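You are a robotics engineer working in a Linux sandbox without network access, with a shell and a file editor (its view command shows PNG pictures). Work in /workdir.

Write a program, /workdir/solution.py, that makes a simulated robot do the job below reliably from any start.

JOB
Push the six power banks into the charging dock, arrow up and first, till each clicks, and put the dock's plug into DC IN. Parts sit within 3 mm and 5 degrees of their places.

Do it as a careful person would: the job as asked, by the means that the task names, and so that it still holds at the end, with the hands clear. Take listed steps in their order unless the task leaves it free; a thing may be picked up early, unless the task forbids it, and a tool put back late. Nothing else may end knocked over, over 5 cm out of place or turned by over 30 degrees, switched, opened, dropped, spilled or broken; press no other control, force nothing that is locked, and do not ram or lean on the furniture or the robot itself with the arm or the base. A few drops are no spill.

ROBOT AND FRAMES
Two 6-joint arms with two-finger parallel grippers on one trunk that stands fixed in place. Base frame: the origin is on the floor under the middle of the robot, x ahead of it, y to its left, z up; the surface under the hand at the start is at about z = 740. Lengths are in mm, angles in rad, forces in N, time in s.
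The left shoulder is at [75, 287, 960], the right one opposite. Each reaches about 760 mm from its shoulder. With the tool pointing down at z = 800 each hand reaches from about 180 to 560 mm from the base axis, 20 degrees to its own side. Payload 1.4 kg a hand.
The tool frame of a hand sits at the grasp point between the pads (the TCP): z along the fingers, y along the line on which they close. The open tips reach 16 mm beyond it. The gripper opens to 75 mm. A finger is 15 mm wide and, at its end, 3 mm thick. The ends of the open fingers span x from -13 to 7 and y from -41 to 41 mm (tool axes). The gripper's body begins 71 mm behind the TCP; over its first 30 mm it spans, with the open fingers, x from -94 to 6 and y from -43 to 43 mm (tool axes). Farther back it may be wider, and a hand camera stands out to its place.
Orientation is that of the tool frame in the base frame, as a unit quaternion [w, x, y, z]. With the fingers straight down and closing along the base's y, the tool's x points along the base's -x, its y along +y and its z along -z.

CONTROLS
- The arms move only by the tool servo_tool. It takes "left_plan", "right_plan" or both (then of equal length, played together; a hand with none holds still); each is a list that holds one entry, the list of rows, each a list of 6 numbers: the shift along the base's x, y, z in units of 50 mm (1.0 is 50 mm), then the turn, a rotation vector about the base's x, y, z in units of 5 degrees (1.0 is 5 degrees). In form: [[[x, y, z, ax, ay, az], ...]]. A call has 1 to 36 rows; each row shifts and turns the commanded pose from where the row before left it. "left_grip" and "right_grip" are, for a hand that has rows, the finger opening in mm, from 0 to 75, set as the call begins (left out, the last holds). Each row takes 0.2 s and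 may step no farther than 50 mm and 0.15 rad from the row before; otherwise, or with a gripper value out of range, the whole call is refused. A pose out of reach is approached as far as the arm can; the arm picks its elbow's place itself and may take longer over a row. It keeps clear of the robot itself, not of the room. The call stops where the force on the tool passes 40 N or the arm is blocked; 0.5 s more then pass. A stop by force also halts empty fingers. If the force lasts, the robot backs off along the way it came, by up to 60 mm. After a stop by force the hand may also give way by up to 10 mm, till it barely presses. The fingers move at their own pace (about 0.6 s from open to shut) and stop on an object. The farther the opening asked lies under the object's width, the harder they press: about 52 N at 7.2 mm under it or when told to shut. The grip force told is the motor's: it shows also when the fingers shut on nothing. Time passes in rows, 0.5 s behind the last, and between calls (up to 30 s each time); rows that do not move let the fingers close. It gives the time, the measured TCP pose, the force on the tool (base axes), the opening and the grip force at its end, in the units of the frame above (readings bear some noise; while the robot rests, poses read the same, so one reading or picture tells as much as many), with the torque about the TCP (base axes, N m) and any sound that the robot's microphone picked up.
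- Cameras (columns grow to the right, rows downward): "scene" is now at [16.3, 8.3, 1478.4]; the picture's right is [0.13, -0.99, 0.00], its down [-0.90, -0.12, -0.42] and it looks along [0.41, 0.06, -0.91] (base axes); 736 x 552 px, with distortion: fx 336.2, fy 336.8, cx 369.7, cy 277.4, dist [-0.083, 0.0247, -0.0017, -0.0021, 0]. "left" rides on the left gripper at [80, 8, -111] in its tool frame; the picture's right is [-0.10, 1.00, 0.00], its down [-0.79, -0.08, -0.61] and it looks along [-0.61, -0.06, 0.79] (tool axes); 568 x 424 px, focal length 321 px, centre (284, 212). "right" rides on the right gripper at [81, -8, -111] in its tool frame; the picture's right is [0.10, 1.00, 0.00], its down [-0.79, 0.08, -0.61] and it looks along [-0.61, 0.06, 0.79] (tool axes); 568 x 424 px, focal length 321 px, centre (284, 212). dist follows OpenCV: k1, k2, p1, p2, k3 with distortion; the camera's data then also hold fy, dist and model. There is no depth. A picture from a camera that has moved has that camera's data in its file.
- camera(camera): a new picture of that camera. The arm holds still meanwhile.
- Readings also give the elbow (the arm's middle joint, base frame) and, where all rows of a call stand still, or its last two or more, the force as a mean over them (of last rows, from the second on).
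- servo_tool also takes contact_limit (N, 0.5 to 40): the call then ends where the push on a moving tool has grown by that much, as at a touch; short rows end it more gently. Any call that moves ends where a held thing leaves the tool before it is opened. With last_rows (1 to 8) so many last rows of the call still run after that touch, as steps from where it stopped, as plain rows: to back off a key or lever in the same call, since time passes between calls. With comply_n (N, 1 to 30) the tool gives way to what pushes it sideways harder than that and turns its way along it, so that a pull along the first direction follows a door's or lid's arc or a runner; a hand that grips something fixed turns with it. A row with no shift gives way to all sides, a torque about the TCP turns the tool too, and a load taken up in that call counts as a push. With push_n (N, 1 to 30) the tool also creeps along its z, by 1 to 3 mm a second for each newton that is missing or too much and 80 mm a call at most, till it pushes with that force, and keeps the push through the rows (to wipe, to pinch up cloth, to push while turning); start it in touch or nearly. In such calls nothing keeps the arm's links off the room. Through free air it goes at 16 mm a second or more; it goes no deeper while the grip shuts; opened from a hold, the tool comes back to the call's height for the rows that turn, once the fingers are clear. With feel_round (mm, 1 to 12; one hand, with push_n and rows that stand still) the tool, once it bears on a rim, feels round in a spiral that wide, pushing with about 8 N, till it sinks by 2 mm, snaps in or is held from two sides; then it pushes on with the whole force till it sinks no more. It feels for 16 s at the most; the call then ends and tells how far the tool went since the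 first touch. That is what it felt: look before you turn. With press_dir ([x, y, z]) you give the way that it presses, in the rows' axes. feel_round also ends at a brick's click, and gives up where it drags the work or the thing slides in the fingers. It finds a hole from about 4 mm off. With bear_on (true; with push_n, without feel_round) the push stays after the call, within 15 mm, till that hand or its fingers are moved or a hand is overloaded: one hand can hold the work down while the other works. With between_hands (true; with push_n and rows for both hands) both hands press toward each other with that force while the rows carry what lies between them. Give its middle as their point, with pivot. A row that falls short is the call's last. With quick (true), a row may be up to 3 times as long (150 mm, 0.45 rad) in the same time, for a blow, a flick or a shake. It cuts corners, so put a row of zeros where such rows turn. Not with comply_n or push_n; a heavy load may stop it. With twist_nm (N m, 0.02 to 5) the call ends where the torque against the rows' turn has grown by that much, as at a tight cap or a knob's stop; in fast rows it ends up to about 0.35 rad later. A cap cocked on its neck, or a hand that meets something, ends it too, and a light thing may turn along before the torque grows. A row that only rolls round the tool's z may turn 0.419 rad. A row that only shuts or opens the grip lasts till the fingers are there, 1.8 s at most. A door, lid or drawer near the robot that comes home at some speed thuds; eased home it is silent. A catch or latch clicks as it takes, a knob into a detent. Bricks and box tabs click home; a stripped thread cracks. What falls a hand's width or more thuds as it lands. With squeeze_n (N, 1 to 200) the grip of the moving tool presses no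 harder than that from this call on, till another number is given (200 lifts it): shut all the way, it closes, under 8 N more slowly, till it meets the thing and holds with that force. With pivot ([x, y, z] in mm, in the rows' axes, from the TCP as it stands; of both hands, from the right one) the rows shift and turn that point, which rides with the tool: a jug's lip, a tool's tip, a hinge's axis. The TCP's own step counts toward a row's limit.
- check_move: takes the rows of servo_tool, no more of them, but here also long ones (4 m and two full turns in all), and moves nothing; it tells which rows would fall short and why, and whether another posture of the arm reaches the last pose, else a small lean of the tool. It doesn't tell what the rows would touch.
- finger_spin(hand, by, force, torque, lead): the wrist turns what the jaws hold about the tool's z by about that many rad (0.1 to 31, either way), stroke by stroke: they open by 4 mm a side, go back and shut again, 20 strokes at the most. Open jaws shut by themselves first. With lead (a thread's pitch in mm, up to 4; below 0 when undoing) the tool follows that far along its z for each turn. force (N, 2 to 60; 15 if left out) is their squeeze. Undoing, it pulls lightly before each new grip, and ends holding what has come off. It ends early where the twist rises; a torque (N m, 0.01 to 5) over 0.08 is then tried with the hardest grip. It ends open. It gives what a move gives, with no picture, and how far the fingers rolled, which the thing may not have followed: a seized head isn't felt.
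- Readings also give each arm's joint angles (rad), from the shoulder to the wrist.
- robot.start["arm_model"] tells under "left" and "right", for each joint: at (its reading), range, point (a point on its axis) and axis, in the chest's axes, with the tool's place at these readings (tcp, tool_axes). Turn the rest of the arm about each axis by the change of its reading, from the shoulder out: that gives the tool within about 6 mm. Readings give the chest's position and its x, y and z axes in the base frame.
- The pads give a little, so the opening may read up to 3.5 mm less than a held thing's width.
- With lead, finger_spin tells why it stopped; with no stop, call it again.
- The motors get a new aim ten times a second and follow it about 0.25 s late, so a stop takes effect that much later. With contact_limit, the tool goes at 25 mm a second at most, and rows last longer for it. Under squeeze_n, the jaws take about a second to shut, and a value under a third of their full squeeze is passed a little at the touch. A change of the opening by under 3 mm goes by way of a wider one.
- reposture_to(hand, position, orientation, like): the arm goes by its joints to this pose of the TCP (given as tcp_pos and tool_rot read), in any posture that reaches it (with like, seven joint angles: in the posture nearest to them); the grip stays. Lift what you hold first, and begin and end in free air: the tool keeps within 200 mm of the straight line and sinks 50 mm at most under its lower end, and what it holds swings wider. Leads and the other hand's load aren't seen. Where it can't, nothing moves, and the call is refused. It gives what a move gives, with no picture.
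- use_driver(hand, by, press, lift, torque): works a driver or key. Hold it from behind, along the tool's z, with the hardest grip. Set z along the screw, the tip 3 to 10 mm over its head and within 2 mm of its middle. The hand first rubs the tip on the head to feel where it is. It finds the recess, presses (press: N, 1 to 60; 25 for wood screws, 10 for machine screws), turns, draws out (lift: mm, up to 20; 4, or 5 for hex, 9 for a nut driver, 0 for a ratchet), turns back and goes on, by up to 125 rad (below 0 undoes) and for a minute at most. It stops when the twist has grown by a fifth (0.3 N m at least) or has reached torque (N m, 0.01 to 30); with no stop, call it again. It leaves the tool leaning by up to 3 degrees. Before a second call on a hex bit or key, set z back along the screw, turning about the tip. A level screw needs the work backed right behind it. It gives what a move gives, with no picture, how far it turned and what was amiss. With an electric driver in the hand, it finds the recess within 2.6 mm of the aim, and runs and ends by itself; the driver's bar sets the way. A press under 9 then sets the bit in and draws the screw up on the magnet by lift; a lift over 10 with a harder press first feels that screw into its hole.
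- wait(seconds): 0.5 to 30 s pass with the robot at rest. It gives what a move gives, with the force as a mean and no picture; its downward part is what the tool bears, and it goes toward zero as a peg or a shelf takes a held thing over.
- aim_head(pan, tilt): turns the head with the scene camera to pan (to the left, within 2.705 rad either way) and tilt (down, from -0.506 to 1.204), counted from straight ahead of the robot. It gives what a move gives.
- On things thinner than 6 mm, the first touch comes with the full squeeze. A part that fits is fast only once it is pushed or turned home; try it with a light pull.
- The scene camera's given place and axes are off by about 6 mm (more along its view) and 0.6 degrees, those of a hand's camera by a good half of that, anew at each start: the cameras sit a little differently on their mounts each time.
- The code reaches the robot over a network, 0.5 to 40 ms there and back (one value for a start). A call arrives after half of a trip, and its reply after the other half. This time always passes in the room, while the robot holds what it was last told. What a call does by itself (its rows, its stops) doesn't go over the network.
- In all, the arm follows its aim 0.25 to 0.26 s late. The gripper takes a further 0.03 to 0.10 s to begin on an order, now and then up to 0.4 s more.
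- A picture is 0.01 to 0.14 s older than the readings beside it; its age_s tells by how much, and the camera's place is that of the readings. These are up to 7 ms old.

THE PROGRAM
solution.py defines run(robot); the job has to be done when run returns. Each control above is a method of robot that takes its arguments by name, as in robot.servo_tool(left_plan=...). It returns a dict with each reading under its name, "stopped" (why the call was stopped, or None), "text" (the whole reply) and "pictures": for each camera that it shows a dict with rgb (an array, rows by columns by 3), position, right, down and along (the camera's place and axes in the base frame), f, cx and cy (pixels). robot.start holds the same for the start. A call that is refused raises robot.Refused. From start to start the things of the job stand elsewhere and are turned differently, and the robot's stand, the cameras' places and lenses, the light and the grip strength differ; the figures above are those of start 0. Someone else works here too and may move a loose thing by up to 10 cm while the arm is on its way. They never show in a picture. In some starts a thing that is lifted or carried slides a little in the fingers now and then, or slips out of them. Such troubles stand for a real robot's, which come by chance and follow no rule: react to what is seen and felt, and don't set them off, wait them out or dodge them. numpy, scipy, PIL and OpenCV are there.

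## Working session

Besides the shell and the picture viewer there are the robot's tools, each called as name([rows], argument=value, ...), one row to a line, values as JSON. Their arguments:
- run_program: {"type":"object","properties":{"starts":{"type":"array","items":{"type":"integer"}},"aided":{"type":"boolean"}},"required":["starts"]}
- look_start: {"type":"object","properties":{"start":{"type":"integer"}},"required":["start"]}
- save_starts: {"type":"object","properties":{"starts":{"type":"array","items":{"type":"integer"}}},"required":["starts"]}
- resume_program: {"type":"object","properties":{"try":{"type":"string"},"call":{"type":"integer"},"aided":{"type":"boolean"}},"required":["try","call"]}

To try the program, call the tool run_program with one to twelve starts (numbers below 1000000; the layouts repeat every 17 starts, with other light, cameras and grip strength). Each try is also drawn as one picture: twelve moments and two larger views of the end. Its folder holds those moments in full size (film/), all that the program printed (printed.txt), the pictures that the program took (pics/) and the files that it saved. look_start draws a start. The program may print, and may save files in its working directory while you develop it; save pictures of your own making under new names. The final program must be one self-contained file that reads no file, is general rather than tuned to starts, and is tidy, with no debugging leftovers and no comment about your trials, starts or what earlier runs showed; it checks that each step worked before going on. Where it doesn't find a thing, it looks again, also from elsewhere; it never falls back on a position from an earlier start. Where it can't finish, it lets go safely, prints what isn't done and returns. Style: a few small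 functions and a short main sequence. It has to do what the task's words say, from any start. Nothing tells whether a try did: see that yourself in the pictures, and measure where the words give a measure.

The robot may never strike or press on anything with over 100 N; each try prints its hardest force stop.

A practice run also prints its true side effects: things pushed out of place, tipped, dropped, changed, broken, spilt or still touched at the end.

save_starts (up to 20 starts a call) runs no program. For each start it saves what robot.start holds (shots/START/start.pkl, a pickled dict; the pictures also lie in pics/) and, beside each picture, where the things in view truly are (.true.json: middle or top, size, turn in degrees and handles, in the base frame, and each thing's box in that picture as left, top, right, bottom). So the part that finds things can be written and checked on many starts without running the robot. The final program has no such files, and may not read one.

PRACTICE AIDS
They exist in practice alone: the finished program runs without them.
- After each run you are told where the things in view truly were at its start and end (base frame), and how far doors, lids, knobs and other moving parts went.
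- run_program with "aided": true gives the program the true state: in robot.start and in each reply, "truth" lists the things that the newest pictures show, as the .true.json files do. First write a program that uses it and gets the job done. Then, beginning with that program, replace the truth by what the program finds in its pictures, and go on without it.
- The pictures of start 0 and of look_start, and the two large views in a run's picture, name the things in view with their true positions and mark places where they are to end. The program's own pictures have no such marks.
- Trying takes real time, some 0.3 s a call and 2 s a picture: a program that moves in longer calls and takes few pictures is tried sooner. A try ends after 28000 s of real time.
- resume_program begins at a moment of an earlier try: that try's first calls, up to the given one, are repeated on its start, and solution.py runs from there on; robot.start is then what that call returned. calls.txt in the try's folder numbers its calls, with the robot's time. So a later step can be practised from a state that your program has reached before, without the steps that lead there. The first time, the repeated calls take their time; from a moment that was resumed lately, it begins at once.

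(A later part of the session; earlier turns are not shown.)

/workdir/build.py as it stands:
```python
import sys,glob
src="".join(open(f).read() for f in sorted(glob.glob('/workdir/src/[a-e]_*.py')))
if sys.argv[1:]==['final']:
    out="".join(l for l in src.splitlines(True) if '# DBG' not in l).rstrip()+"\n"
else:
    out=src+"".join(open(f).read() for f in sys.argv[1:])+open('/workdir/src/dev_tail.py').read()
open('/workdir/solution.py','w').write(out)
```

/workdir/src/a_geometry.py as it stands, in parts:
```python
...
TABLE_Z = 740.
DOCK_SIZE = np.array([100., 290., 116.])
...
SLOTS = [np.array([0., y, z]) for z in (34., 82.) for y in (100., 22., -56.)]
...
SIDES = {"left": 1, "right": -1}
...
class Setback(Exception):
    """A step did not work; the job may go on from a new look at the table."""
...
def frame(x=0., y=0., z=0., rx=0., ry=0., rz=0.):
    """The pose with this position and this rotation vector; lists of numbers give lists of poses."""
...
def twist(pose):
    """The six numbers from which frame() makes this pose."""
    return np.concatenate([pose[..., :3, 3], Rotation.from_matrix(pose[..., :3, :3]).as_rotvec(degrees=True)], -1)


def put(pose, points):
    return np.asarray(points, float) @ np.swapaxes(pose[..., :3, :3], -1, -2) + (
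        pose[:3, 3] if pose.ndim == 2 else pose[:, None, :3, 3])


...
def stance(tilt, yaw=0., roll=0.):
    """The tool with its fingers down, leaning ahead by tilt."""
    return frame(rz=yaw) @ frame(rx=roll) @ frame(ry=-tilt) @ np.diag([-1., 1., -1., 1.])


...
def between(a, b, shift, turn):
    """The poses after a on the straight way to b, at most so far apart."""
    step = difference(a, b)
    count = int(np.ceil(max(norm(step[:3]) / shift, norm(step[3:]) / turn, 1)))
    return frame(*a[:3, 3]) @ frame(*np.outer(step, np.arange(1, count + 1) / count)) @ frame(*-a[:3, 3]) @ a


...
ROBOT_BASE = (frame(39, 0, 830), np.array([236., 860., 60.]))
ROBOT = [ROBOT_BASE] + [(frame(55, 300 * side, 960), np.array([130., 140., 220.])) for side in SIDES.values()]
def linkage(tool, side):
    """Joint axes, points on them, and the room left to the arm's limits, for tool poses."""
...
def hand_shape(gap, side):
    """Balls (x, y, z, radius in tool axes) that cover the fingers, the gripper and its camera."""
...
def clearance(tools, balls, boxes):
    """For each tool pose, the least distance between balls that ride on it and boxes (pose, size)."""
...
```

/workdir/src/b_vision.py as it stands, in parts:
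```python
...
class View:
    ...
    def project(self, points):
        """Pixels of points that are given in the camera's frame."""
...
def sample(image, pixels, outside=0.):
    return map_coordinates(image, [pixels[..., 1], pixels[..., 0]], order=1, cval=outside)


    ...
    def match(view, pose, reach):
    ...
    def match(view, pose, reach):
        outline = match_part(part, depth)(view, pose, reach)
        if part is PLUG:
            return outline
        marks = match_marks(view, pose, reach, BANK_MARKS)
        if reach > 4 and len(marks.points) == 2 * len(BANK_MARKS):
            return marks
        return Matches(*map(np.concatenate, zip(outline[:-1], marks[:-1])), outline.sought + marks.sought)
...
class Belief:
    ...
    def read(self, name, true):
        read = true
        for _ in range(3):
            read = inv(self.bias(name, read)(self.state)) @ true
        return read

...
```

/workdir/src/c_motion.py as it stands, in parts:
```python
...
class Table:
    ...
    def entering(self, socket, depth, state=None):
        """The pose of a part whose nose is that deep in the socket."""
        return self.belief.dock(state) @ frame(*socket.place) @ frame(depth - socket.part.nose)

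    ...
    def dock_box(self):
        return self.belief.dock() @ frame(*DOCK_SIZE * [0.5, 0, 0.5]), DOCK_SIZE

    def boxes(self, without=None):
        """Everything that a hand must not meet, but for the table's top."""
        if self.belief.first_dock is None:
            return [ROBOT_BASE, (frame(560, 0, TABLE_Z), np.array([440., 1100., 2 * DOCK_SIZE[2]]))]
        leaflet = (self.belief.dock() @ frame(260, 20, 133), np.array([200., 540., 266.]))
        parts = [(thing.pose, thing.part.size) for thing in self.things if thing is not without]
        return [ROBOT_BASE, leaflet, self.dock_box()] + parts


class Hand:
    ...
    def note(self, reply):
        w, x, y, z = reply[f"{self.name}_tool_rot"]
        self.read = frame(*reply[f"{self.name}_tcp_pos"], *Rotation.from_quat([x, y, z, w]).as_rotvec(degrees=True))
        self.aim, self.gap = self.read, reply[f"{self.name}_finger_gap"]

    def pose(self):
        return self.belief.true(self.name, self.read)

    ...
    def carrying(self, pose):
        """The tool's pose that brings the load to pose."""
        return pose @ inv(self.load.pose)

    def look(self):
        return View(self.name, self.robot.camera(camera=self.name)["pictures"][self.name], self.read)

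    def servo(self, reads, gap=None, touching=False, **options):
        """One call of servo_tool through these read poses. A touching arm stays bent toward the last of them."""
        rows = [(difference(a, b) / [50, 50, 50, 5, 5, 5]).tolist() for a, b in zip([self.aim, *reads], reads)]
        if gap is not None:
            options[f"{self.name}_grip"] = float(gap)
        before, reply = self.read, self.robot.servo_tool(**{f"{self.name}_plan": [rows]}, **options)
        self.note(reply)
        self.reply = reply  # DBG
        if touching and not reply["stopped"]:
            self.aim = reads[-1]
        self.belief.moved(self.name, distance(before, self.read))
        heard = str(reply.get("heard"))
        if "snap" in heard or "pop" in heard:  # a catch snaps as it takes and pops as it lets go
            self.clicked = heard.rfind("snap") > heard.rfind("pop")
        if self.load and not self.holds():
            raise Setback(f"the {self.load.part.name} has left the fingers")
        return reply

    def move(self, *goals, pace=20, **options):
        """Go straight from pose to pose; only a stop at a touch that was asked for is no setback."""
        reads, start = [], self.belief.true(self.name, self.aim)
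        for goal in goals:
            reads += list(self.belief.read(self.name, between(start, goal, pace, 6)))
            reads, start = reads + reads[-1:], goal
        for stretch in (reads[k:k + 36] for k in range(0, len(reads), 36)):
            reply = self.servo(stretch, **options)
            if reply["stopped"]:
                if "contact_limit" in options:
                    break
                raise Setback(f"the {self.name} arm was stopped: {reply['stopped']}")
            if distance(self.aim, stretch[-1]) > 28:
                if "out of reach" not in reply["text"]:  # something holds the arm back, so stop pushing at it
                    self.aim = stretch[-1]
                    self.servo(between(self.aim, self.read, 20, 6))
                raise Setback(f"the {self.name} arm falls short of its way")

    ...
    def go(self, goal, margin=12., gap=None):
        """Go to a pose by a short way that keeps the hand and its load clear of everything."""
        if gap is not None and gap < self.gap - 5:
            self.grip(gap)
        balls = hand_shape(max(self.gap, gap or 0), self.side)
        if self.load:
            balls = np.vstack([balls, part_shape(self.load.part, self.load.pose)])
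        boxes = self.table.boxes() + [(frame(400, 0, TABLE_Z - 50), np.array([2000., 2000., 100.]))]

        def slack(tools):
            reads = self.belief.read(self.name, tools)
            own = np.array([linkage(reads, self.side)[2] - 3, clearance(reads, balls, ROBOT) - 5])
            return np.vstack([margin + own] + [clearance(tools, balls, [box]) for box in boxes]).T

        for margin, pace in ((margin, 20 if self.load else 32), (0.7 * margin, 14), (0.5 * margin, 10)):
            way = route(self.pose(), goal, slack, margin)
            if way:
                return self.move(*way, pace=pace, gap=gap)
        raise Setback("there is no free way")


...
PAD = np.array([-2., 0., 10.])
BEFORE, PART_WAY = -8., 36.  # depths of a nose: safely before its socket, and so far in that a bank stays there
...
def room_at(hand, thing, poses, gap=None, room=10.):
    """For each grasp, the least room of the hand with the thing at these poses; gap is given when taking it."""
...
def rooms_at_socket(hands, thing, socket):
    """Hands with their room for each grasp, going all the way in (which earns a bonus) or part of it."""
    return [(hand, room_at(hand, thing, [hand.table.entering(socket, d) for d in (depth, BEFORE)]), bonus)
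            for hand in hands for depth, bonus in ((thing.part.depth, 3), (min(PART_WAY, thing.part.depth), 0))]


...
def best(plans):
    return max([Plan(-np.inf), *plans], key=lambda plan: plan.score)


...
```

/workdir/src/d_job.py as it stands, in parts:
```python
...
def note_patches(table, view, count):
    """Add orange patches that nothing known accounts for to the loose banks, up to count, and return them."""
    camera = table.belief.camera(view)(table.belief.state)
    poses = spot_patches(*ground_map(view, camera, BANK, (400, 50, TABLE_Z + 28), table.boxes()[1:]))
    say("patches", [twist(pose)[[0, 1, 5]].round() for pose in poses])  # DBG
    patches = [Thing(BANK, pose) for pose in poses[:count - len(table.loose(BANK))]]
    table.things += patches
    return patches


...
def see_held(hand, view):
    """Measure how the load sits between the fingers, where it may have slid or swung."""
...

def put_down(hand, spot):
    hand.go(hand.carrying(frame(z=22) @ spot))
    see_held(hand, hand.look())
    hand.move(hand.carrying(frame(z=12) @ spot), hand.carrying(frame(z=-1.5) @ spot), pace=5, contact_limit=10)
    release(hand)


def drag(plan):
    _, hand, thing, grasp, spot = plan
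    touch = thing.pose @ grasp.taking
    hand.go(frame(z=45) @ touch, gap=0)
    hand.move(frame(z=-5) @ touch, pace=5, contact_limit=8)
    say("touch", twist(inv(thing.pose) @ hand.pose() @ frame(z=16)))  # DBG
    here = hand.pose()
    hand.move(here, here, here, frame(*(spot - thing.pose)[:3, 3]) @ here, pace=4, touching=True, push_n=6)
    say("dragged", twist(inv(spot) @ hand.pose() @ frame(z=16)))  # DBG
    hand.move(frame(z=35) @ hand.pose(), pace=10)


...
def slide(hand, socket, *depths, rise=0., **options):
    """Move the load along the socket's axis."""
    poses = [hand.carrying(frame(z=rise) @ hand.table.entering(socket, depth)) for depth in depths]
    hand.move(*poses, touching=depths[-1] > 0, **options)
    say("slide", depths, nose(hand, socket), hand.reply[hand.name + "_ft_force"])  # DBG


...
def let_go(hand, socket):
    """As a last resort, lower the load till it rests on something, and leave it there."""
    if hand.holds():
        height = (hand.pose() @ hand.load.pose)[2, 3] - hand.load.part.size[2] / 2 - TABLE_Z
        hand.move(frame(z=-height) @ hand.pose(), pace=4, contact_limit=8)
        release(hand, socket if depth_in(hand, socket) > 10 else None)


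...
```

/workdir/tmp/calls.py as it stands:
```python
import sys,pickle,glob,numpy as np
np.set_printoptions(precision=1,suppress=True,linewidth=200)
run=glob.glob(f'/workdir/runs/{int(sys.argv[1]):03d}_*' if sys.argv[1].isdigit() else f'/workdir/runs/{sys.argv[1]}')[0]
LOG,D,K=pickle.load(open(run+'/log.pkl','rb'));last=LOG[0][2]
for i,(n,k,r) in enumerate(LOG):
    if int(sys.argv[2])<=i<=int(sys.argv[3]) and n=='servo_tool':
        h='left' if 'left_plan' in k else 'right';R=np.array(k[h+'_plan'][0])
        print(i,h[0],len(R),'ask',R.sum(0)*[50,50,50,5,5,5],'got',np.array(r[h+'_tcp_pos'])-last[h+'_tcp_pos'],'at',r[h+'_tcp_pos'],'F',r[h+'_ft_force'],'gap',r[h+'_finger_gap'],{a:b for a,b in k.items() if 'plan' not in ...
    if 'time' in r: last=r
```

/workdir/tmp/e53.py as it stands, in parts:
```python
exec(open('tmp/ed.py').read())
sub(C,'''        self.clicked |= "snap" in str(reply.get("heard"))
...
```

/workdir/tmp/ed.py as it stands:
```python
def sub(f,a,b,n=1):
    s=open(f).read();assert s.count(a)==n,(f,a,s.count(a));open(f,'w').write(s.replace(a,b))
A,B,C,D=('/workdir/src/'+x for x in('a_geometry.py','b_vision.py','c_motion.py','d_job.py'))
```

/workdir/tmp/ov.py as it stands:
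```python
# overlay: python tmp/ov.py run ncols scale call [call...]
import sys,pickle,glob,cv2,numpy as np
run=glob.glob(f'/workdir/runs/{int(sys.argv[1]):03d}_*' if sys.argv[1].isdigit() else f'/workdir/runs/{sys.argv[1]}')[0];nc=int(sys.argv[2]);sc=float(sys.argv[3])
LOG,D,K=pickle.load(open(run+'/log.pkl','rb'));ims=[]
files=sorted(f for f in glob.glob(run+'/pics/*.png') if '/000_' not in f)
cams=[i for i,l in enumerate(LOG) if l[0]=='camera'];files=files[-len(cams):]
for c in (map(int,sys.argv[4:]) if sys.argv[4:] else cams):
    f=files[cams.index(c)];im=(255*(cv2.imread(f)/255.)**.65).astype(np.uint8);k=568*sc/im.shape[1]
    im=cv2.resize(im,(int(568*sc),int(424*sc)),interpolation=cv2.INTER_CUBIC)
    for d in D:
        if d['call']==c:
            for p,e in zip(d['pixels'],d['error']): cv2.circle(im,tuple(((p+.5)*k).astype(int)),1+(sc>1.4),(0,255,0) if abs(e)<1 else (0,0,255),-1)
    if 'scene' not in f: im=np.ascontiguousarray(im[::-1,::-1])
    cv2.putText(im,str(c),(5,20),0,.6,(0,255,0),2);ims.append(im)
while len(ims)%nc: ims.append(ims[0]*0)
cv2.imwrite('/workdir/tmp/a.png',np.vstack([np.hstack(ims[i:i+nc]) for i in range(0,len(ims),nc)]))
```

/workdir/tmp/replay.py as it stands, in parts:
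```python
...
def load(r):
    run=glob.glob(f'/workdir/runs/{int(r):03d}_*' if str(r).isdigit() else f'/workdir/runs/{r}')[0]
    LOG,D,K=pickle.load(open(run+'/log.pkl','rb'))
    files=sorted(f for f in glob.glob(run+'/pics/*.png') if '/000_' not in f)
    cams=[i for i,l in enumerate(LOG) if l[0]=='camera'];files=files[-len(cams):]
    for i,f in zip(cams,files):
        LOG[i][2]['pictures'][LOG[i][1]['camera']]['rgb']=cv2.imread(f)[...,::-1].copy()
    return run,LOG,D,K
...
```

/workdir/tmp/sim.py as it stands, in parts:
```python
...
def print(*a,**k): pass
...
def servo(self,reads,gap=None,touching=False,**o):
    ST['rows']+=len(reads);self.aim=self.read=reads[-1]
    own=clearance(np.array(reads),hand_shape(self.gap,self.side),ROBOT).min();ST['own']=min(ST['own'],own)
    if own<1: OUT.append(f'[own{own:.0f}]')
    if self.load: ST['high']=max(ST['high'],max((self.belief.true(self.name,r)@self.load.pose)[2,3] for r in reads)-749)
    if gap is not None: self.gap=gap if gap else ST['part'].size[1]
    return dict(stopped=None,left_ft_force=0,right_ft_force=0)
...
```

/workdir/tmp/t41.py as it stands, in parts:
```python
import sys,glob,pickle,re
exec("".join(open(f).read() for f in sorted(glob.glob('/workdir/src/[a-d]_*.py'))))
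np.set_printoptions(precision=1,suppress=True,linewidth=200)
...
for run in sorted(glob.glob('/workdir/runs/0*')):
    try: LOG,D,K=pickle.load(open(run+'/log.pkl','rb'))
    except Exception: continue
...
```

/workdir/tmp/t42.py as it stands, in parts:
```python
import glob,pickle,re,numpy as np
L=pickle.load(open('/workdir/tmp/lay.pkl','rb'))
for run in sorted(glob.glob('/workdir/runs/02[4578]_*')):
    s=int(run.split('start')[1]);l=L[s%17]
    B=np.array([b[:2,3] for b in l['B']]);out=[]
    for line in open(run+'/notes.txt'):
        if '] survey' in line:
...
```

```bash
cd /workdir && cat > tmp/t43.py <<'EOF'
import sys,glob,pickle,re
exec("".join(open(f).read() for f in sorted(glob.glob('/workdir/src/[a-d]_*.py'))))
np.set_printoptions(precision=0,suppress=True,linewidth=200)
L=pickle.load(open('/workdir/tmp/lay.pkl','rb'))
def rd(r,h):
    w,x,y,z=r[h+'_tool_rot'];return frame(*r[h+'_tcp_pos'],*Rotation.from_quat([x,y,z,w]).as_rotvec(degrees=True))
from collections import defaultdict
E=defaultdict(list);M=defaultdict(list)
for run in sorted(glob.glob('/workdir/runs/02[4578]_*')):
    s=int(run.split('start')[1]);l=L[s%17]
    LOG,D,K=pickle.load(open(run+'/log.pkl','rb'));plan=None;err={}
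    for line in open(run+'/notes.txt'):
        m=re.match(r"\[(\d+)\] PLAN slot (\d) (\w+) .* grasp \[(.*?)\]",line)
        if m: plan=(int(m[2]),m[3],np.array(m[4].split(),float))
        elif 'PLAN' in line: plan=None
        m=re.match(r"\[(\d+)\] HEARD snap",line)
        if m and plan and plan[0]<=3:
            k,h,g=plan;true=l['D']@frame(*SLOTS[k-1])@frame(15)@frame(*g)@stance(0)@frame(*-PAD)
            r=rd(LOG[int(m[1])][2],h);c=[86,8*SIDES[h],-123]
            e=put(r,c)-put(true,c);E[s%17,h].append(e);err.setdefault(h,[]).append(e)
    for h,e in err.items():
        e=np.mean(e,0);best=(99,)
        for i,(n,k,r) in enumerate(LOG):
            if n=='servo_tool' and h+'_plan' in k:
                p=frame(*-e)@rd(r,h)
                if p[2,3]<800 and abs(twist(p@inv(stance(32)))[5])<10:
                    c=clearance(p[None],hand_shape(52,SIDES[h]),[ROBOT_BASE])[0]
                    if c<best[0]: best=(round(c,1),i,r[h+'_ft_force'])
        if best[0]<3: M[s%17,h].append((run[-12:],best))
for k in sorted(E): print(k,round(L[k[0]]['D'][0,3]),len(E[k]),np.mean(E[k],0),np.std(E[k],0))
for k in sorted(M): print(k,M[k])
EOF
python tmp/t43.py
```

```text
(0, 'left') 406 13 [-4. -1.  3.] [1. 1. 2.]
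(0, 'right') 406 2 [-9. 23.  4.] [1. 2. 2.]
(1, 'left') 500 6 [2. 6. 2.] [1. 2. 2.]
(2, 'left') 506 1 [13. 23.  4.] [0. 0. 0.]
(2, 'right') 506 8 [ 6. -4. -0.] [2. 1. 2.]
(3, 'left') 406 14 [ 1. -3.  6.] [1. 1. 2.]
(3, 'right') 406 1 [ 6. -8.  3.] [0. 0. 0.]
(4, 'left') 456 3 [ -9. -13.   7.] [1. 3. 1.]
(4, 'right') 456 3 [-3.  4. -2.] [0. 0. 2.]
(5, 'left') 407 14 [ 0. -4.  7.] [2. 1. 2.]
(5, 'right') 407 7 [-4. -2.  3.] [1. 1. 2.]
(6, 'left') 506 4 [-0.  3. -2.] [1. 2. 5.]
(6, 'right') 506 2 [ 0. -0.  5.] [2. 0. 0.]
(7, 'left') 506 1 [ 3. -0.  1.] [0. 0. 0.]
(7, 'right') 506 5 [-0.  8.  1.] [2. 1. 6.]
(8, 'left') 406 12 [-3. -6.  4.] [1. 1. 2.]
(8, 'right') 406 3 [-3. 12.  4.] [2. 2. 1.]
(9, 'left') 406 17 [ -2. -13.   5.] [1. 1. 2.]
(9, 'right') 406 1 [ 6. -6.  5.] [0. 0. 0.]
(10, 'left') 456 1 [ -7. -11.  -3.] [0. 0. 0.]
(10, 'right') 456 2 [-6. 10. -1.] [1. 0. 7.]
(11, 'left') 456 2 [ 1. -7.  2.] [1. 1. 1.]
(11, 'right') 456 1 [ 6.  4. -2.] [0. 0. 0.]
(12, 'left') 457 1 [ 2. -8.  3.] [0. 0. 0.]
(12, 'right') 457 2 [-2. -2.  4.] [1. 1. 2.]
(13, 'left') 556 3 [2. 7. 2.] [1. 0. 1.]
(14, 'left') 506 3 [-1. -4.  4.] [1. 1. 1.]
(14, 'right') 506 3 [2. 2. 3.] [2. 2. 3.]
(15, 'left') 456 2 [-3. -4.  8.] [1. 0. 0.]
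(15, 'right') 456 1 [-4.  2.  4.] [0. 0. 0.]
(16, 'left') 509 2 [-1.  2.  1.] [1. 1. 1.]
(16, 'right') 509 1 [-3.  0. 11.] [0. 0. 0.]
(3, 'left') [('/024_start71', (np.float64(0.3), 47, [-1.4, 5.2, -0.5])), ('/025_start88', (np.float64(-0.7), 95, [-0.3, -0.6, -2.1])), ('027_start105', (np.float64(-3.6), 111, [-2.5, 3.5, -1.6])), ('028_start122', (np.float64(1.8), 90, [-1.5, 2.5, -1.1])), ('028_start139', (np.float64(2.9), 120, [-0.4, 4.6, -0.4]))]
(3, 'right') [('/025_start88', (np.float64(-2.5), 145, [-2.0, -0.5, -1.0]))]
(8, 'left') [('/024_start76', (np.float64(-1.1), 43, [1.3, -1.7, -3.0])), ('/027_start93', (np.float64(2.3), 96, [-1.0, 0.4, -1.4]))]
(9, 'left') [('027_start111', (np.float64(-1.1), 96, [0.2, 0.0, -2.1]))]
(9, 'right') [('/024_start77', (np.float64(-5.1), 74, [-2.0, -3.7, 0.0]))]
```

```bash
cd /workdir && python tmp/calls.py 028_start136 490 502 | cut -c1-230; awk -F'[][]' '$2>=484 && $2<=506' runs/028_start136/notes.txt | cut -c1-200;  python tmp/calls.py 028_start136 60 100 | cut -c1-150 | head -30; awk -F'[][]' '$2>=56 && $2<=75' runs/028_start136/notes.txt | cut -c1-200
```

```text
490 r 2 ask [ 0.2 -0.7 -0.1  0.2  0.1 -0. ] got [0. 0. 0.] at [180.0, -543.9, 1020.0] F [-1.0, -0.1, 0.8] gap 74.6 {'right_grip': 75.0}  t 2166.6
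492 l 4 ask [ 0.  0.  0.  0.  0. -0.] got [ 0.5  0.  -0.1] at [180.0, 544.5, 1019.1] F [0.3, 0.4, -0.2] gap 0.2 {'left_grip': 0.0}  t 2196.5
493 l 27 ask [ 133.4 -660.7 -200.4   -5.    10.  -130.7] got [ 134.2 -660.3 -199.5] at [314.2, -115.8, 819.6] F [1.5, -1.2, 0.9] gap 0.2 {'left_grip': 0.0}  t 2203.6
494 l 12 ask [ -0.6  -0.7 -51.    0.    0.2  -0.5] got [-0.1  0.2 -0.9] at [314.1, -115.6, 818.7] F [-3.6, 4.6, -0.9] gap 0.2 {'contact_limit': 8} stopped in row 2 (left hand): the force on the tool changed by as much t 2204.5
495 l 20 ask [-0.  49.8 -0.7  0.1 -0.1  0. ] got [ -0.5  35.8 -43.5] at [313.6, -79.8, 775.2] F [0.1, -5.1, 10.0] gap 0.2 {'push_n': 6}  t 2209.1
496 l 3 ask [ -0.5 -13.9  -7.7  -2.5   0.   -0.3] got [-0.9 -1.6 -1.9] at [312.7, -81.4, 773.3] F [-1.0, -0.1, 19.3] gap 0.2 {}  t 2210.2
497 l 2 ask [ -0.8  -1.7 -37.   -0.    0.2  -0.2] got [-5.   5.7  0.2] at [307.7, -75.7, 773.5] F [0.6, -1.5, 13.1] gap 0.8 {} stopped in row 2 (left hand): the force on the tool passed its limit a t 2211.3
498 l 5 ask [-0.   0.1 25.1 -0.  -0.  -0. ] got [ 2.2 -1.7 14.5] at [309.9, -77.4, 788.0] F [-2.6, 4.7, -0.2] gap 0.2 {}  t 2212.8
499 r 2 ask [ 0. -0.  0. -0. -0.  0.] got [0. 0. 0.] at [180.1, -543.8, 1020.0] F [-0.5, -0.2, 0.4] gap 74.6 {}  t 2213.8
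500 l 31 ask [-129.9  622.4  232.    -3.3  -11.2  130.2] got [-130.1  621.9  233.8] at [180.2, 544.5, 1022.2] F [-0.9, -1.8, -1.5] gap 75.0 {'left_grip': 75.0}  t 2222.3
501 r 2 ask [-0.1 -1.2  0.   0.2  0.1 -0.2] got [ 0.1 -0.6  0. ] at [180.2, -544.4, 1020.1] F [-0.7, 1.4, -0.5] gap 74.6 {'right_grip': 75.0}  t 2223.2
[485] STOP stopped in row 11 (left hand): the force on the tool changed by as much as was asked; the commanded pose now l
[485] touch [  -0.45   -0.05   12.06 -115.69 -137.22   -0.13]
[486] dragged [  -9.6     4.29   11.09 -113.65 -135.71    0.21]
[491] patches []
[491] survey {'power bank': 5, 'plug': 1} [[298, -107, -78], [311, 329, -28], [480, 335, -11], [259, 131, 40], [193, -17, 77], [343, -273, 1]]
[491] PLAN slot 3 left 48.90 [ 298. -107.  -78.] drag [ 2.  0. 15.  0.  0.  0.] [298. -57. -78.]
[494] STOP stopped in row 2 (left hand): the force on the tool changed by as much as was asked; the commanded pose now li
[494] touch [  -0.41    0.79   54.02    0.79 -179.9    -0.21]
[495] dragged [ 13.36  -3.02  10.64  -0.52 177.75  -0.7 ]
[497] STOP stopped in row 2 (left hand): the force on the tool passed its limit at 53 N (the readings are from after the 
[497] SETBACK advance the left arm falls short of its way 
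[502] patches []
[502] survey {'power bank': 5, 'plug': 1} [[296, -103, -77], [312, 330, -29], [480, 335, -10], [259, 131, 40], [194, -17, 76], [343, -273, 1]]
[505] inspect 0.79 [ 293. -103.  751.   -6.    7.  -76.] [ 298. -102.  748.   -2.    0.  -78.]
[506] PLAN slot 3 right 36.43 [ 298. -102.  -78.] drag [ -2.   1.  15.   0.   0. 160.] [298. -52. -78.]
60 l 34 ask [  15.1 -370.3  -10.2   -3.4    3.2   28.8] got [  15.3 -369.7   -9.2] at [334.5, -35.8, 788.1] F [0.5, 1.5, -0.4] gap 51.5 {}  t 200.9
62 l 4 ask [ 3.2 -2.8  1.1 -1.5 -0.3  0.6] got [ 3.2 -2.   0.7] at [337.7, -37.8, 788.8] F [-0.3, -0.5, -1.1] gap 51.5 {}  t 203.1
64 l 4 ask [ 1.8  0.4  0.4 -0.1 -0.2  0.1] got [ 1.3  0.5 -0.5] at [339.0, -37.3, 788.3] F [-1.0, 1.1, -0.1] gap 51.5 {}  t 206.3
66 l 4 ask [ 0.7 -0.1  0.8 -0.  -0.1 -0.1] got [ 0.2 -0.6  1.2] at [339.2, -37.9, 789.5] F [-1.0, 1.1, -0.6] gap 51.5 {}  t 209.1
68 l 4 ask [ 0.3  0.4 -0.2  0.1 -0.  -0. ] got [ 0.2  0.8 -0.5] at [339.4, -37.1, 789.0] F [-1.6, 1.0, -1.1] gap 51.5 {}  t 212.3
70 l 4 ask [ 3.2 -0.1 -0.8 -0.9 -0.7  0.1] got [ 3.2 -0.2 -0.6] at [342.6, -37.3, 788.4] F [0.2, -1.7, 0.6] gap 51.5 {}  t 214.5
72 l 5 ask [-0.2 -0.2 -0.3 -0.   0.2  0.2] got [ 0.8 -0.8  0.1] at [343.4, -38.1, 788.5] F [-1.0, 1.8, -1.0] gap 51.5 {}  t 217.9
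74 l 6 ask [-1.1  1.1 -0.5  0.1  0.1  0. ] got [-0.6  1.9 -1.4] at [342.8, -36.2, 787.1] F [-1.8, 2.1, -0.4] gap 51.5 {}  t 221.6
76 l 6 ask [-0.4 -1.   1.1 -0.1  0.1  0. ] got [-0.9 -1.6  2. ] at [341.9, -37.8, 789.1] F [-1.4, 1.3, -1.6] gap 51.5 {}  t 224.7
77 l 5 ask [ 0.3  0.6 -1.   0.2  0.1 -0.1] got [ 0.9  0.1 -0.6] at [342.8, -37.7, 788.5] F [-1.3, 1.4, -0.3] gap 51.5 {}  t 226.4
79 l 5 ask [-0.3  0.5 -0.5  0.  -0.1  0.1] got [-1.3  2.1 -1.1] at [341.5, -35.6, 787.4] F [-0.8, 1.1, -1.5] gap 51.5 {}  t 229.8
81 l 4 ask [-0.5 -1.5  1.6 -0.6  0.1  0.1] got [ 0.1 -1.8  2. ] at [341.6, -37.4, 789.4] F [-1.9, 1.7, -1.1] gap 51.5 {}  t 232.0
83 l 4 ask [-0.4  0.5 -0.6  0.1  0.3  0.2] got [ 0.   0.8 -0.3] at [341.6, -36.6, 789.1] F [-0.7, 2.2, -1.0] gap 51.5 {}  t 235.2
85 l 4 ask [-0.3 -0.2 -0.2 -0.1 -0.1 -0.4] got [-0.2  0.  -1. ] at [341.4, -36.6, 788.1] F [-2.7, 1.7, 0.1] gap 51.5 {}  t 238.3
87 l 4 ask [-0.1 -0.3  0.9  0.  -0.   0.3] got [-0.9 -0.3  0.7] at [340.5, -36.9, 788.8] F [-0.5, 1.3, -0.7] gap 51.5 {}  t 241.6
89 l 4 ask [ 0.8  0.1  0.3  0.1 -0.1 -0.2] got [ 0.9 -0.6  0.4] at [341.4, -37.5, 789.2] F [-1.4, 2.5, 0.4] gap 51.5 {}  t 244.4
91 l 4 ask [-0.2  0.6 -0.1 -0.   0.1 -0.1] got [-0.7  2.2 -1.2] at [340.7, -35.3, 788.0] F [-0.9, 1.4, -2.2] gap 51.5 {}  t 247.3
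92 l 4 ask [ 0.3 -1.5  1.  -0.1 -0.  -0.1] got [ 1.3 -3.   2.2] at [342.0, -38.3, 790.2] F [-1.8, 1.2, 0.0] gap 51.5 {}  t 248.7
93 l 5 ask [-1.2  1.5 -1.3  0.2  0.1  0.1] got [-2.8  1.6 -1.4] at [339.2, -36.7, 788.8] F [-0.3, 2.4, -0.6] gap 51.5 {}  t 250.3
95 l 9 ask [23.2 -0.2  0.5 -0.3 -0.4  0.2] got [ 7.9  0.6 -0.5] at [347.1, -36.1, 788.3] F [-0.6, -2.0, 2.8] gap 51.5 {'contact_limit': 12} stopped in
96 l 3 ask [-9.6 -1.4 -0.6 -0.9 -1.6  0.7] got [-9.8  0.3 -3.2] at [337.3, -35.8, 785.1] F [1.7, -1.5, -3.0] gap 51.5 {}  t 254.2
98 l 5 ask [ 1.  -2.8  4.7  0.3  0.2 -0.4] got [ 2.1 -3.8  6.5] at [339.4, -39.6, 791.6] F [-0.8, 1.5, -1.6] gap 51.5 {}  t 256.5
99 l 5 ask [-0.8  1.3 -2.   0.3  0.2 -0.2] got [-2.   2.5 -2.3] at [337.4, -37.1, 789.3] F [-0.3, -0.8, -0.8] gap 51.5 {}  t 258.1
[56] down [-0.63 -0.3  -0.41 -0.27 -0.2  -0.12]
[57] gap 51.50
[59] held 0.77 0 [-1.29 -0.57  0.16 -0.29  0.3  -0.16]
[61] held 0.43 0 [ 0.03  0.52 -0.06  0.43  0.1  -0.06]
[61] align True [-7.24  2.46 -0.17  1.5   0.33 -0.67]
[62] slide (np.float64(-8.0), -4) [-4.08  0.89  0.9   0.12 -0.04  0.35] [-0.3, -0.5, -1.1]
[63] held 0.35 0 [ 0.68 -0.21 -0.05  0.25 -0.11  0.05]
[63] held 0.33 8 [-2.89 -0.09  0.45  0.13 -7.27 -0.08]
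[63] held 0.34 -8 [ 0.51 -0.22 -0.02  0.08  7.82  0.02]
[63] held 0.00 16 [0. 0. 0. 0. 0. 0.]
[63] held 0.00 -16 [0. 0. 0. 0. 0. 0.]
[63] held 0.00 26 [0. 0. 0. 0. 0. 0.]
[63] held 0.00 -26 [0. 0. 0. 0. 0. 0.]
[63] held 0.00 40 [0. 0. 0. 0. 0. 0.]
[63] held 0.00 -40 [0. 0. 0. 0. 0. 0.]
[63] align False [-5.77 -0.4   0.52  0.15  0.17 -0.07]
[64] slide (np.float64(-8.0), -4) [-4.23  0.26  0.28 -0.08  0.02  0.2 ] [-1.0, 1.1, -0.1]
[65] held 0.34 0 [ 0.43 -0.16 -0.12  0.16 -0.12 -0.15]
[65] held 0.34 8 [-2.88  0.01  0.32 -0.3  -7.32 -0.25]
[65] held 0.34 -8 [ 0.23 -0.18 -0.04  0.07  7.82 -0.18]
[65] held 0.03 16 [ 0.8  -0.71  0.22 -0.37  0.5   1.02]
[65] held 0.00 -16 [0. 0. 0. 0. 0. 0.]
[65] held 0.00 26 [0. 0. 0. 0. 0. 0.]
[65] held 0.00 -26 [0. 0. 0. 0. 0. 0.]
[65] held 0.00 40 [0. 0. 0. 0. 0. 0.]
[65] held 0.00 -40 [0. 0. 0. 0. 0. 0.]
[65] align False [-4.65  0.23  0.19  0.01  0.05  0.07]
[66] slide (np.float64(-8.0), -4) [-4.19 -0.39  1.52 -0.15  0.01  0.12] [-1.0, 1.1, -0.6]
[67] held 0.35 0 [ 0.4  -0.15 -0.02  0.21 -0.18 -0.07]
[67] held 0.31 8 [-1.54 -0.01  0.2   0.71 -7.68  0.  ]
[67] held 0.35 -8 [ 0.14 -0.16  0.09  0.18  7.78 -0.1 ]
[67] held 0.00 16 [0. 0. 0. 0. 0. 0.]
[67] held 0.00 -16 [0. 0. 0. 0. 0. 0.]
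[67] held 0.00 26 [0. 0. 0. 0. 0. 0.]
[67] held 0.00 -26 [0. 0. 0. 0. 0. 0.]
[67] held 0.00 40 [0. 0. 0. 0. 0. 0.]
[67] held 0.00 -40 [0. 0. 0. 0. 0. 0.]
[67] align False [-4.25 -0.32  1.18 -0.05  0.02  0.05]
[68] slide (np.float64(-8.0), -4) [-3.83  0.45  0.88  0.04 -0.01  0.06] [-1.6, 1.0, -1.1]
[69] held 0.39 0 [-2.91  0.04  1.11  0.92  0.57 -0.02]
[69] align True [-7.28  0.32  1.38  0.97  0.63 -0.06]
[70] slide (np.float64(-9.0), -4) [-3.74 -0.3   1.51 -0.02 -0.23 -0.15] [0.2, -1.7, 0.6]
[71] held 0.32 0 [ 3.3  -0.27 -0.97 -0.   -0.69 -0.08]
[71] held 0.30 8 [-0.09 -0.09 -0.58  0.98 -7.86  0.12]
[71] held 0.34 -8 [ 3.08 -0.23 -0.89 -0.04  7.26 -0.15]
[71] held 0.04 16 [10.16 -0.01 -0.09  0.51 -1.09  0.29]
[71] held 0.00 -16 [0. 0. 0. 0. 0. 0.]
[71] held 0.00 26 [0. 0. 0. 0. 0. 0.]
[71] held 0.00 -26 [0. 0. 0. 0. 0. 0.]
[71] held 0.00 40 [0. 0. 0. 0. 0. 0.]
[71] held 0.00 -40 [0. 0. 0. 0. 0. 0.]
[71] align False [-3.77  0.02  1.42  0.04 -0.2  -0.21]
[72] slide (np.float64(-9.0), -4) [-2.82 -0.61  1.54 -0.07 -0.09  0.08] [-1.0, 1.8, -1.0]
[73] held 0.31 0 [ 0.78  0.04 -0.35  0.49 -0.21 -0.07]
[73] held 0.31 8 [ 0.04  0.07 -0.66  1.04 -7.95  0.12]
[73] held 0.35 -8 [ 3.17 -0.11 -0.99 -0.3   7.16 -0.19]
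[73] held 0.00 16 [0. 0. 0. 0. 0. 0.]
[73] held 0.18 -16 [ 5.38  0.4   1.79  0.18 10.21  0.44]
[73] held 0.00 26 [0. 0. 0. 0. 0. 0.]
[73] held 0.00 -26 [0. 0. 0. 0. 0. 0.]
[73] held 0.00 40 [0. 0. 0. 0. 0. 0.]
[73] held 0.00 -40 [0. 0. 0. 0. 0. 0.]
[73] align False [-2.91 -1.1   1.5  -0.11 -0.07 -0.  ]
[74] slide (np.float64(-9.0), -4) [-3.31  0.94  0.27 -0.04 -0.1   0.12] [-1.8, 2.1, -0.4]
[75] held 0.32 0 [-1.15 -0.08  0.16  1.18  0.23 -0.11]
[75] held 0.33 8 [-0.87 -0.06 -0.51  1.1  -7.78  0.14]
[75] held 0.34 -8 [ 2.8  -0.23 -0.8  -0.61  7.23 -0.11]
[75] held 0.00 16 [0. 0. 0. 0. 0. 0.]
[75] held 0.00 -16 [0. 0. 0. 0. 0. 0.]
[75] held 0.00 26 [0. 0. 0. 0. 0. 0.]
[75] held 0.00 -26 [0. 0. 0. 0. 0. 0.]
[75] held 0.00 40 [0. 0. 0. 0. 0. 0.]
[75] held 0.00 -40 [0. 0. 0. 0. 0. 0.]
[75] align False [-3.6   0.99 -0.03  0.07 -0.05 -0.03]
```

```bash
cd /workdir && python tmp/ov.py 028_start136 2 1 59 61 63 75; sed -n 110,200p src/b_vision.py; grep -n "def sight" -A62 src/b_vision.py
```

```text
    sought = max(np.isfinite(sample(view.grey, view.project(points), np.nan)).sum(), 0.6 * len(points))
    return Matches(put(inv(pose), points)[good], normals[good], found[good], np.full(good.sum(), 0.8), sought / 0.64)


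def match_part(part, depth=-99):
    corners, upto = SIGNS * (part.size / 2 - part.rounding), part.nose - depth - 2
    return lambda view, pose, reach: match_outline(view, pose, reach, corners, part.rounding, part is PLUG, upto)


def match_label(view, pose, reach):
    corners = SIGNS[::2] * LABEL_SIZE / 2 + DOCK_SIZE * [0.5, 0, 1]
    return match_outline(view, pose, reach, corners, 0, False)


def match_fingertips(gap):
    def match(view, pose, reach):
        points, pixels = [], []
        for side in (1, -1):
            corners = [(x, side * (gap / 2 + y), z) for z, least, most, thick in FINGER[:3]
                       for x in (most, least) for y in (0, thick)]
            outline = view.project(put(pose, corners))
            pattern = np.full((36, 44), 255, np.uint8)
            hull = cv2.convexHull(((outline - outline[0] + (22, 8)) * 16).astype(np.int32))
            cv2.fillConvexPoly(pattern, hull, 0, cv2.LINE_AA, 4)
            window = cv2.getRectSubPix(view.grey, (44 + 2 * reach, 36 + 2 * reach), outline[0] + (-0.5, 9.5))
            found = locate(np.minimum(window, 0.75), pattern.astype(np.float32), 0.9)
            if found is not None:
                points.append(corners[0])
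                pixels.append(outline[0] + found)
        return point_matches(points, pixels, 2, 0.7)
    return match


# A printed mark: its middle, the step on the thing for a step down its pattern (2 px a step), and a blur.
Mark = namedtuple("Mark", "place down pattern blur")


def mark(place, width, height, shade, down=(0, 0, -1), blur=0.1):
    steps = np.meshgrid(np.arange(-width, width + 1) / 2, np.arange(-height, height + 1) / 2)
    return Mark(np.array(place), np.array(down), shade(*steps).astype(np.float32), blur)


def inside(d, soft=0.9):
    return (1 - np.tanh(d / soft)) / 2


def arrow_shade(right, down):
    head = inside(np.abs(right) - 0.83 * (15 + 2.5 * down), 1.5) * inside(down - 1.2, 0.6)
    stem = inside(np.abs(right) - 5.2) * inside(np.abs(down - 2.5) - 4, 0.6)
    return -np.maximum(head, stem)


def jack_shade(right, down):
    return inside(np.hypot(right, down) - 7.5) - 1.5 * inside(np.hypot(right, down) - 3.5)


# The jack and its rim, the slots' numbers and the ends of their strips; a bank's arrow and its port.
FACE_MARKS = [mark(JACK - [0.7, 0, 0], 14, 18, jack_shade),
              mark(JACK + [-0.7, 0, 7.5], 11, 7, lambda r, d: inside(np.hypot(r, d - 7.5) - 7.5))]
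FACE_MARKS += [mark(slot + [-0.2, 33.5, 0], 12, 14, lambda r, d: np.exp(-(r / 3.2) ** 4 - (d / 4.6) ** 4), blur=2.)
               for slot in SLOTS]
FACE_MARKS += [mark(slot + [-0.3, end * 20.3, 14.9], 14, 8, lambda r, d: inside(np.abs(d - 1) - 1.4) * inside(-end * r))
               for slot in SLOTS for end in (1, -1)]
BANK_MARKS = [mark([30, 0, 9], 36, 14, arrow_shade, down=(-2.5, 0, 0)),
              mark([-52, 0, -2.2], 14, 6, lambda r, d: -inside(np.abs(r) - 4.1, 0.5) * inside(np.abs(d) - 1.3, 0.5))]


def match_marks(view, pose, reach, marks):
    """Find marks within reach steps of where pose puts them."""
    points, pixels, slack = [], [], int(2 * reach)
    for place, down, pattern, blur in marks:
        rows, columns = np.array(pattern.shape) // 2 + slack
        axes = np.array([(0, -1, 0), down]) / 2
        steps = np.stack(np.meshgrid(np.arange(-columns, columns + 1), np.arange(-rows, rows + 1)), -1)
        patch = view.at(view.grey, pose, place + steps @ axes, -1)
        found = locate(cv2.GaussianBlur(patch, (0, 0), blur), pattern, 0.75)
        if found is not None:
            points.append(place)
            pixels.append(view.project(put(pose, place + found @ axes)))
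    return point_matches(points, pixels, len(marks), 0.3)


def match_face(view, pose, reach):
    return match_marks(view, pose, reach, FACE_MARKS)


def match_close(part, depth=-99):
    """For a part close to the camera: a bank's marks lead the way to its outline."""
    def match(view, pose, reach):
        outline = match_part(part, depth)(view, pose, reach)
        if part is PLUG:
398:    def sight(self, view, place, match, reaches, spread=(0.01,) * 6, hint=None):
399-        """Fit a thing, expected at place(state) give or take spread, to a view.
400-
401-        The result holds its pose in the frame of place, the share of its features that fit and the
402-        belief that would follow. hint is a pose in the camera's frame from which to start.
403-        """
404-        camera = self.camera(view)
405-        x = mean = np.r_[self.state, np.zeros(6)]
406-        cov = block_diag(self.cov, np.diag(np.square(spread)))
407-
408-        def seen(x):
409-            return inv(camera(x)) @ place(x) @ frame(*x[-6:])
410-
411-        if hint is not None:
412-            x = solve(lambda x: twist(inv(hint) @ seen(x)) / 10, mean, cov, x, 0.1, 10)[0]
413-        for reach in reaches:
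414-            m = match(view, seen(x), reach)
415-            if len(m.points) < 4:
416-                return Sight(np.eye(4), 0., self.state, self.cov)
417-            x, after, error = solve(lambda x: dot(view.project(put(seen(x), m.points)) - m.pixels, m.normals),
418-                                    mean, cov, x, m.noise, reach)
419-        DEBUG.append(dict(view=view, m=m, error=error, seen=seen(x), jump=twist(inv(seen(mean)) @ seen(x)), kind=match.__qualname__))  # DBG
420-        return Sight(frame(*x[-6:]), (np.abs(error) < 1) @ m.noise ** -2 / m.sought, x[:-6], after[:-6, :-6])
421-
422-    def adopt(self, sight, least):
423-        """Take over what a sight taught if enough of it fitted."""
424-        if sight.share >= least:
425-            self.state, self.cov = sight.state, sight.cov
426-        return sight.share >= least
427-
428-
```

View /workdir/tmp/a.png

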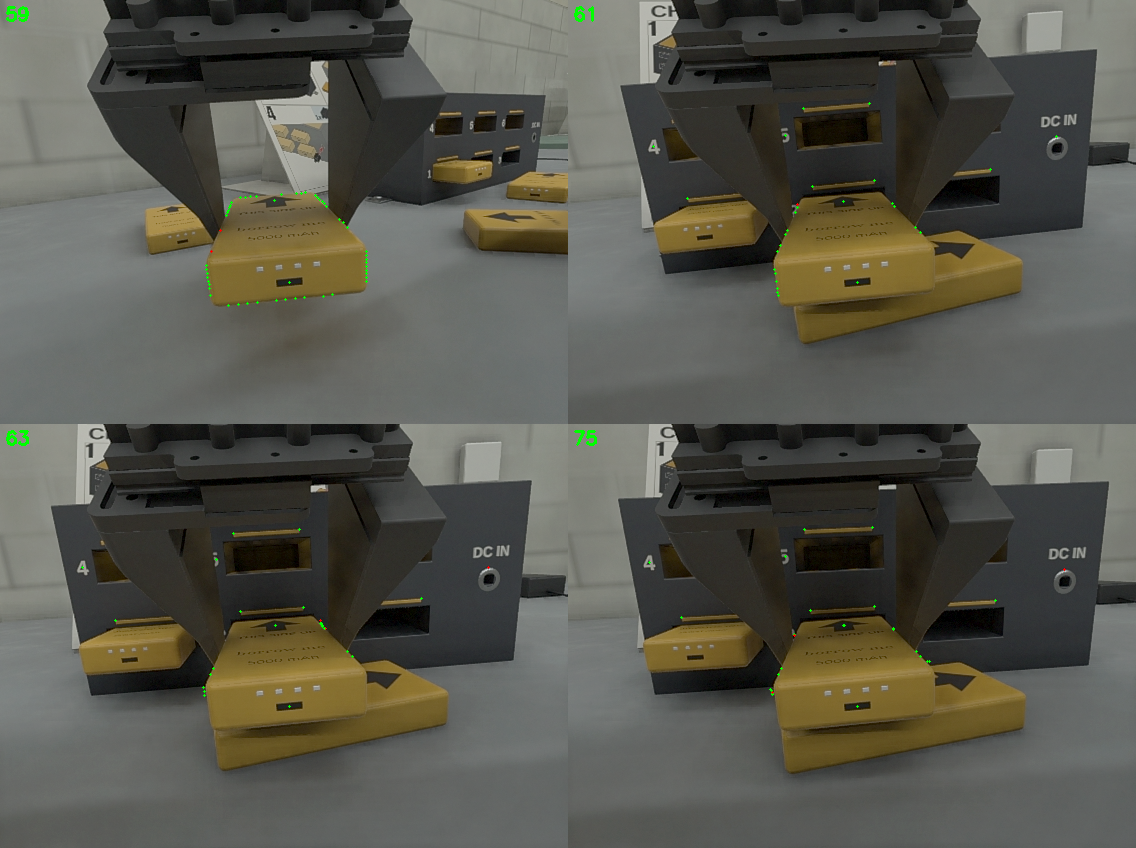

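```bash
cd /workdir && python - <<'EOF'
exec(open('tmp/ed.py').read())
sub(B,"    sought = max(np.isfinite(sample(view.grey, view.project(points), np.nan)).sum(), 0.6 * len(points))\n",
      "    in_sight = np.isfinite(sample(view.grey, view.project(points), np.nan)).sum()\n"
      "    sought = max(np.isfinite(value[:, len(steps) // 2]).sum(), 0.45 * in_sight, 0.6 * (len(points) - in_sight))\n")
EOF
sed -n 196,212p src/b_vision.py
```

```text
def match_close(part, depth=-99):
    """For a part close to the camera: a bank's marks lead the way to its outline."""
    def match(view, pose, reach):
        outline = match_part(part, depth)(view, pose, reach)
        if part is PLUG:
            return outline
        marks = match_marks(view, pose, reach, BANK_MARKS)
        if reach > 4 and len(marks.points) == 2 * len(BANK_MARKS):
            return marks
        return Matches(*map(np.concatenate, zip(outline[:-1], marks[:-1])), outline.sought + marks.sought)
    return match


def top_pattern(part):
    """Points on a part as seen from above, and what a hidden one counts as: its body, then what must differ."""
    if part is BANK:
```

```bash
cd /workdir && python - <<'EOF'
exec(open('tmp/ed.py').read())
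sub(B,"    in_sight = np.isfinite(sample(view.grey, view.project(points), np.nan)).sum()\n"
      "    sought = max(np.isfinite(value[:, len(steps) // 2]).sum(), 0.45 * in_sight, 0.6 * (len(points) - in_sight))\n",
      "    sought = max(np.isfinite(value[:, len(steps) // 2]).sum(), 0.6 * len(points))\n")
sub(C,'''        """Everything that a hand must not meet, but for the table's top."""
        if self.belief.first_dock is None:
            return [ROBOT_BASE, (frame(560, 0, TABLE_Z), np.array([440., 1100., 2 * DOCK_SIZE[2]]))]
''','''        """Everything on the table that a hand must not meet."""
        if self.belief.first_dock is None:
            return [(frame(560, 0, TABLE_Z), np.array([440., 1100., 2 * DOCK_SIZE[2]]))]
''')
sub(C,"return [ROBOT_BASE, leaflet, self.dock_box()] + parts","return [leaflet, self.dock_box()] + parts")
sub(D,"table.boxes()[1:]","table.boxes()")
sub(C,"""            own = np.array([linkage(reads, self.side)[2] - 3, clearance(reads, balls, ROBOT) - 5])
            return np.vstack([margin + own] + [clearance(tools, balls, [box]) for box in boxes]).T
""","""            own = [margin - 3 + linkage(reads, self.side)[2], clearance(reads, balls, ROBOT)]
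            return np.array(own + [clearance(tools, balls, [box]) for box in boxes]).T
""")
sub(C,"self.servo(between(self.aim, self.read, 20, 6))","self.servo(between(self.aim, self.read, 5, 2)[:36], contact_limit=8)")
sub(C,'''    return [(hand, room_at(hand, thing, [hand.table.entering(socket, d) for d in (depth, BEFORE)]), bonus)
            for hand in hands for depth, bonus in ((thing.part.depth, 3), (min(PART_WAY, thing.part.depth), 0))]
''','''    for before in (BEFORE, -2):
        rooms = [(hand, room_at(hand, thing, [hand.table.entering(socket, d) for d in (depth, before)]), bonus)
                 for hand in hands for depth, bonus in ((thing.part.depth, 3), (min(PART_WAY, thing.part.depth), 0))]
        if max(room.max() for _, room, _ in rooms) > 0:
            return rooms
    raise Setback(f"no hand has room at {socket.name}")
''')
sub(D,'''def put_down(hand, spot):
    hand.go(hand.carrying(frame(z=22) @ spot))
    see_held(hand, hand.look())
    hand.move(hand.carrying(frame(z=12) @ spot), hand.carrying(frame(z=-1.5) @ spot), pace=5, contact_limit=10)
''','''def lower(hand, way, force):
    """Go down till something is touched. An early touch may be just the joints' friction, so it is tried again."""
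    hand.move(*way, pace=5, contact_limit=force)
    if (hand.pose() - way[-1])[2, 3] > 12:
        hand.move(way[-1], pace=5, contact_limit=force)


def put_down(hand, spot):
    hand.go(hand.carrying(frame(z=22) @ spot))
    see_held(hand, hand.look())
    lower(hand, hand.carrying(frame(z=[12, -1.5]) @ spot), 10)
''')
sub(D,'''    hand.move(frame(z=-5) @ touch, pace=5, contact_limit=8)
''','''    lower(hand, frame(z=[-5]) @ touch, 8)
''')
sub(D,'''    here = hand.pose()
    hand.move(here, here, here,''','''    here = hand.pose()
    if (here - touch)[2, 3] > 20:
        raise Setback(f"the fingers don't get down on the {thing.part.name}")
    hand.move(here, here, here,''')
sub(D,"        hand.move(frame(z=-height) @ hand.pose(), pace=4, contact_limit=8)\n","        lower(hand, frame(z=[-height]) @ hand.pose(), 8)\n")
EOF
grep -n "ROBOT_BASE\|boxes()\[" src/*.py
(python tmp/sim.py 1 0 3 5 8 9 > tmp/o1.txt 2>&1 & python tmp/sim.py 2 0 3 5 8 9 > tmp/o2.txt 2>&1; wait); cat tmp/o1.txt tmp/o2.txt
```

```text
src/a_geometry.py:106:ROBOT_BASE = (frame(39, 0, 830), np.array([236., 860., 60.]))
src/a_geometry.py:107:ROBOT = [ROBOT_BASE] + [(frame(55, 300 * side, 960), np.array([130., 140., 220.])) for side in SIDES.values()]
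src/b_vision.py:232:    view.cover(shown, inv(camera) @ ROBOT_BASE[0], ROBOT_BASE[1], np.nan)
src/c_motion.py:288:    hemmed = boxes + [(frame(z=-70) @ ROBOT_BASE[0], ROBOT_BASE[1])]
0 139s rt98 rows1586 hi126 det308 own4 l4/a0t32r> r7/a-10t35 l8/a-35t42+ r7/a0t42 l8/a-35t42+ r4/a20t32> r7/a-10t35 l8/a-35t42+ l12/a-40t32 l10/a-10t32 l9/a-40t32+ r4/a30t14r> r9/a-10t24 l9/a-40t32+ r12/a-6t38
3 71s rt47 rows1228 hi96 det502 own3 l4/a20t32> l7/a-10t35 l8/a-35t42+ r3/a0t38 l8/a-35t42+ l7/a-10t35 l8/a-35t42+ l12/a-40t32 l12/a-40t32 l6/a30t0> r12/a-40t32 r12/a-6t38
5 111s rt85 rows1434 hi115 det327 own3 r3/a-10t35r l8/a-35t42+ l4/a-10t32 l8/a-35t42+ l3/a0t7B> r6/a0t42 ~ r8/a-35t42+ r9/a-40t32r l6/a-28t42> r11/a-40t28 r6/a10t0> r9/a-10t24 r9/a-40t32+ r12/a-6t38
8 60s rt46 rows996 hi107 det416 own3 r5/a-28t42r l8/a-28t38 l8/a-35t42+ r8/a-35t38 l12/a-40t32 l12/a-40t32 r5/a-40t0 l9/a-40t32+ r12/a-6t38
9 74s rt56 rows1225 hi121 det516 own5 r7/a-10t35 l8/a-35t42+ l9/a-10t38 l8/a-35t42+ l9/a-10t38 l8/a-35t42+ l12/a-40t32 l11/a-40t28 r6/a30t0> r9/a-10t24 l9/a-40t32+ r12/a-6t38
0 65s rt48 rows1181 hi113 det508 own4 l6/a-10t42r l8/a-35t42+ l9/a-20t35 l8/a-35t42+ l9/a-10t38 l8/a-35t42+ l12/a-40t32 r6/a-35t4 l9/a-40t32+ l4/a0t28rB> l12/a-40t32 r12/a-6t38
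3 76s rt57 rows1321 hi129 det274 own3 l4/a20t32> l7/a-10t35 l8/a-35t42+ r0/a-40t18 l8/a-35t42+ l7/a0t42 l8/a-35t42+ l12/a-40t32 l12/a-40t32 r3/a-20t0r> r6/a-40t0 l9/a-40t32+ r12/a-6t38
5 118s rt97 rows1563 hi147 det314 own3 r3/a-10t35r l8/a-35t42+ r7/a-10t42 l8/a-35t42+ r6/a-10t42r ~ l8/a-35t42+ r7/a-28t7 l9/a-40t32+ l6/a0t7B> r9/a-10t28 l9/a-40t32+ r6/a10t4> r9/a-10t28 r9/a-40t32+ r12/a-6t38
8 104s rt83 rows1550 hi123 det320 own5 l5/a-40t35r> r9/a-10t38 l8/a-35t42+ l6/a-40t32> r9/a-10t38 l8/a-35t42+ r6/a-10t35 l8/a-35t42+ l12/a-40t32 l11/a-40t24 l3/a-20t0r> r7/a-28t7 l9/a-40t32+ r12/a-6t38
9 92s rt72 rows1348 hi92 det317 own3 r7/a-10t38 l8/a-35t42+ r7/a-10t35 l8/a-35t42+ l7/a-10t35 l8/a-35t42+ l10/a-10t32 l9/a-40t32+ l9/a-10t24 l9/a-40t32+ l4/a20t0> r9/a-10t24 l9/a-40t32+ r12/a-6t38
```

```bash
cd /workdir && python build.py && cp -r src tmp/src_bak7
```

```text
(no output)
```

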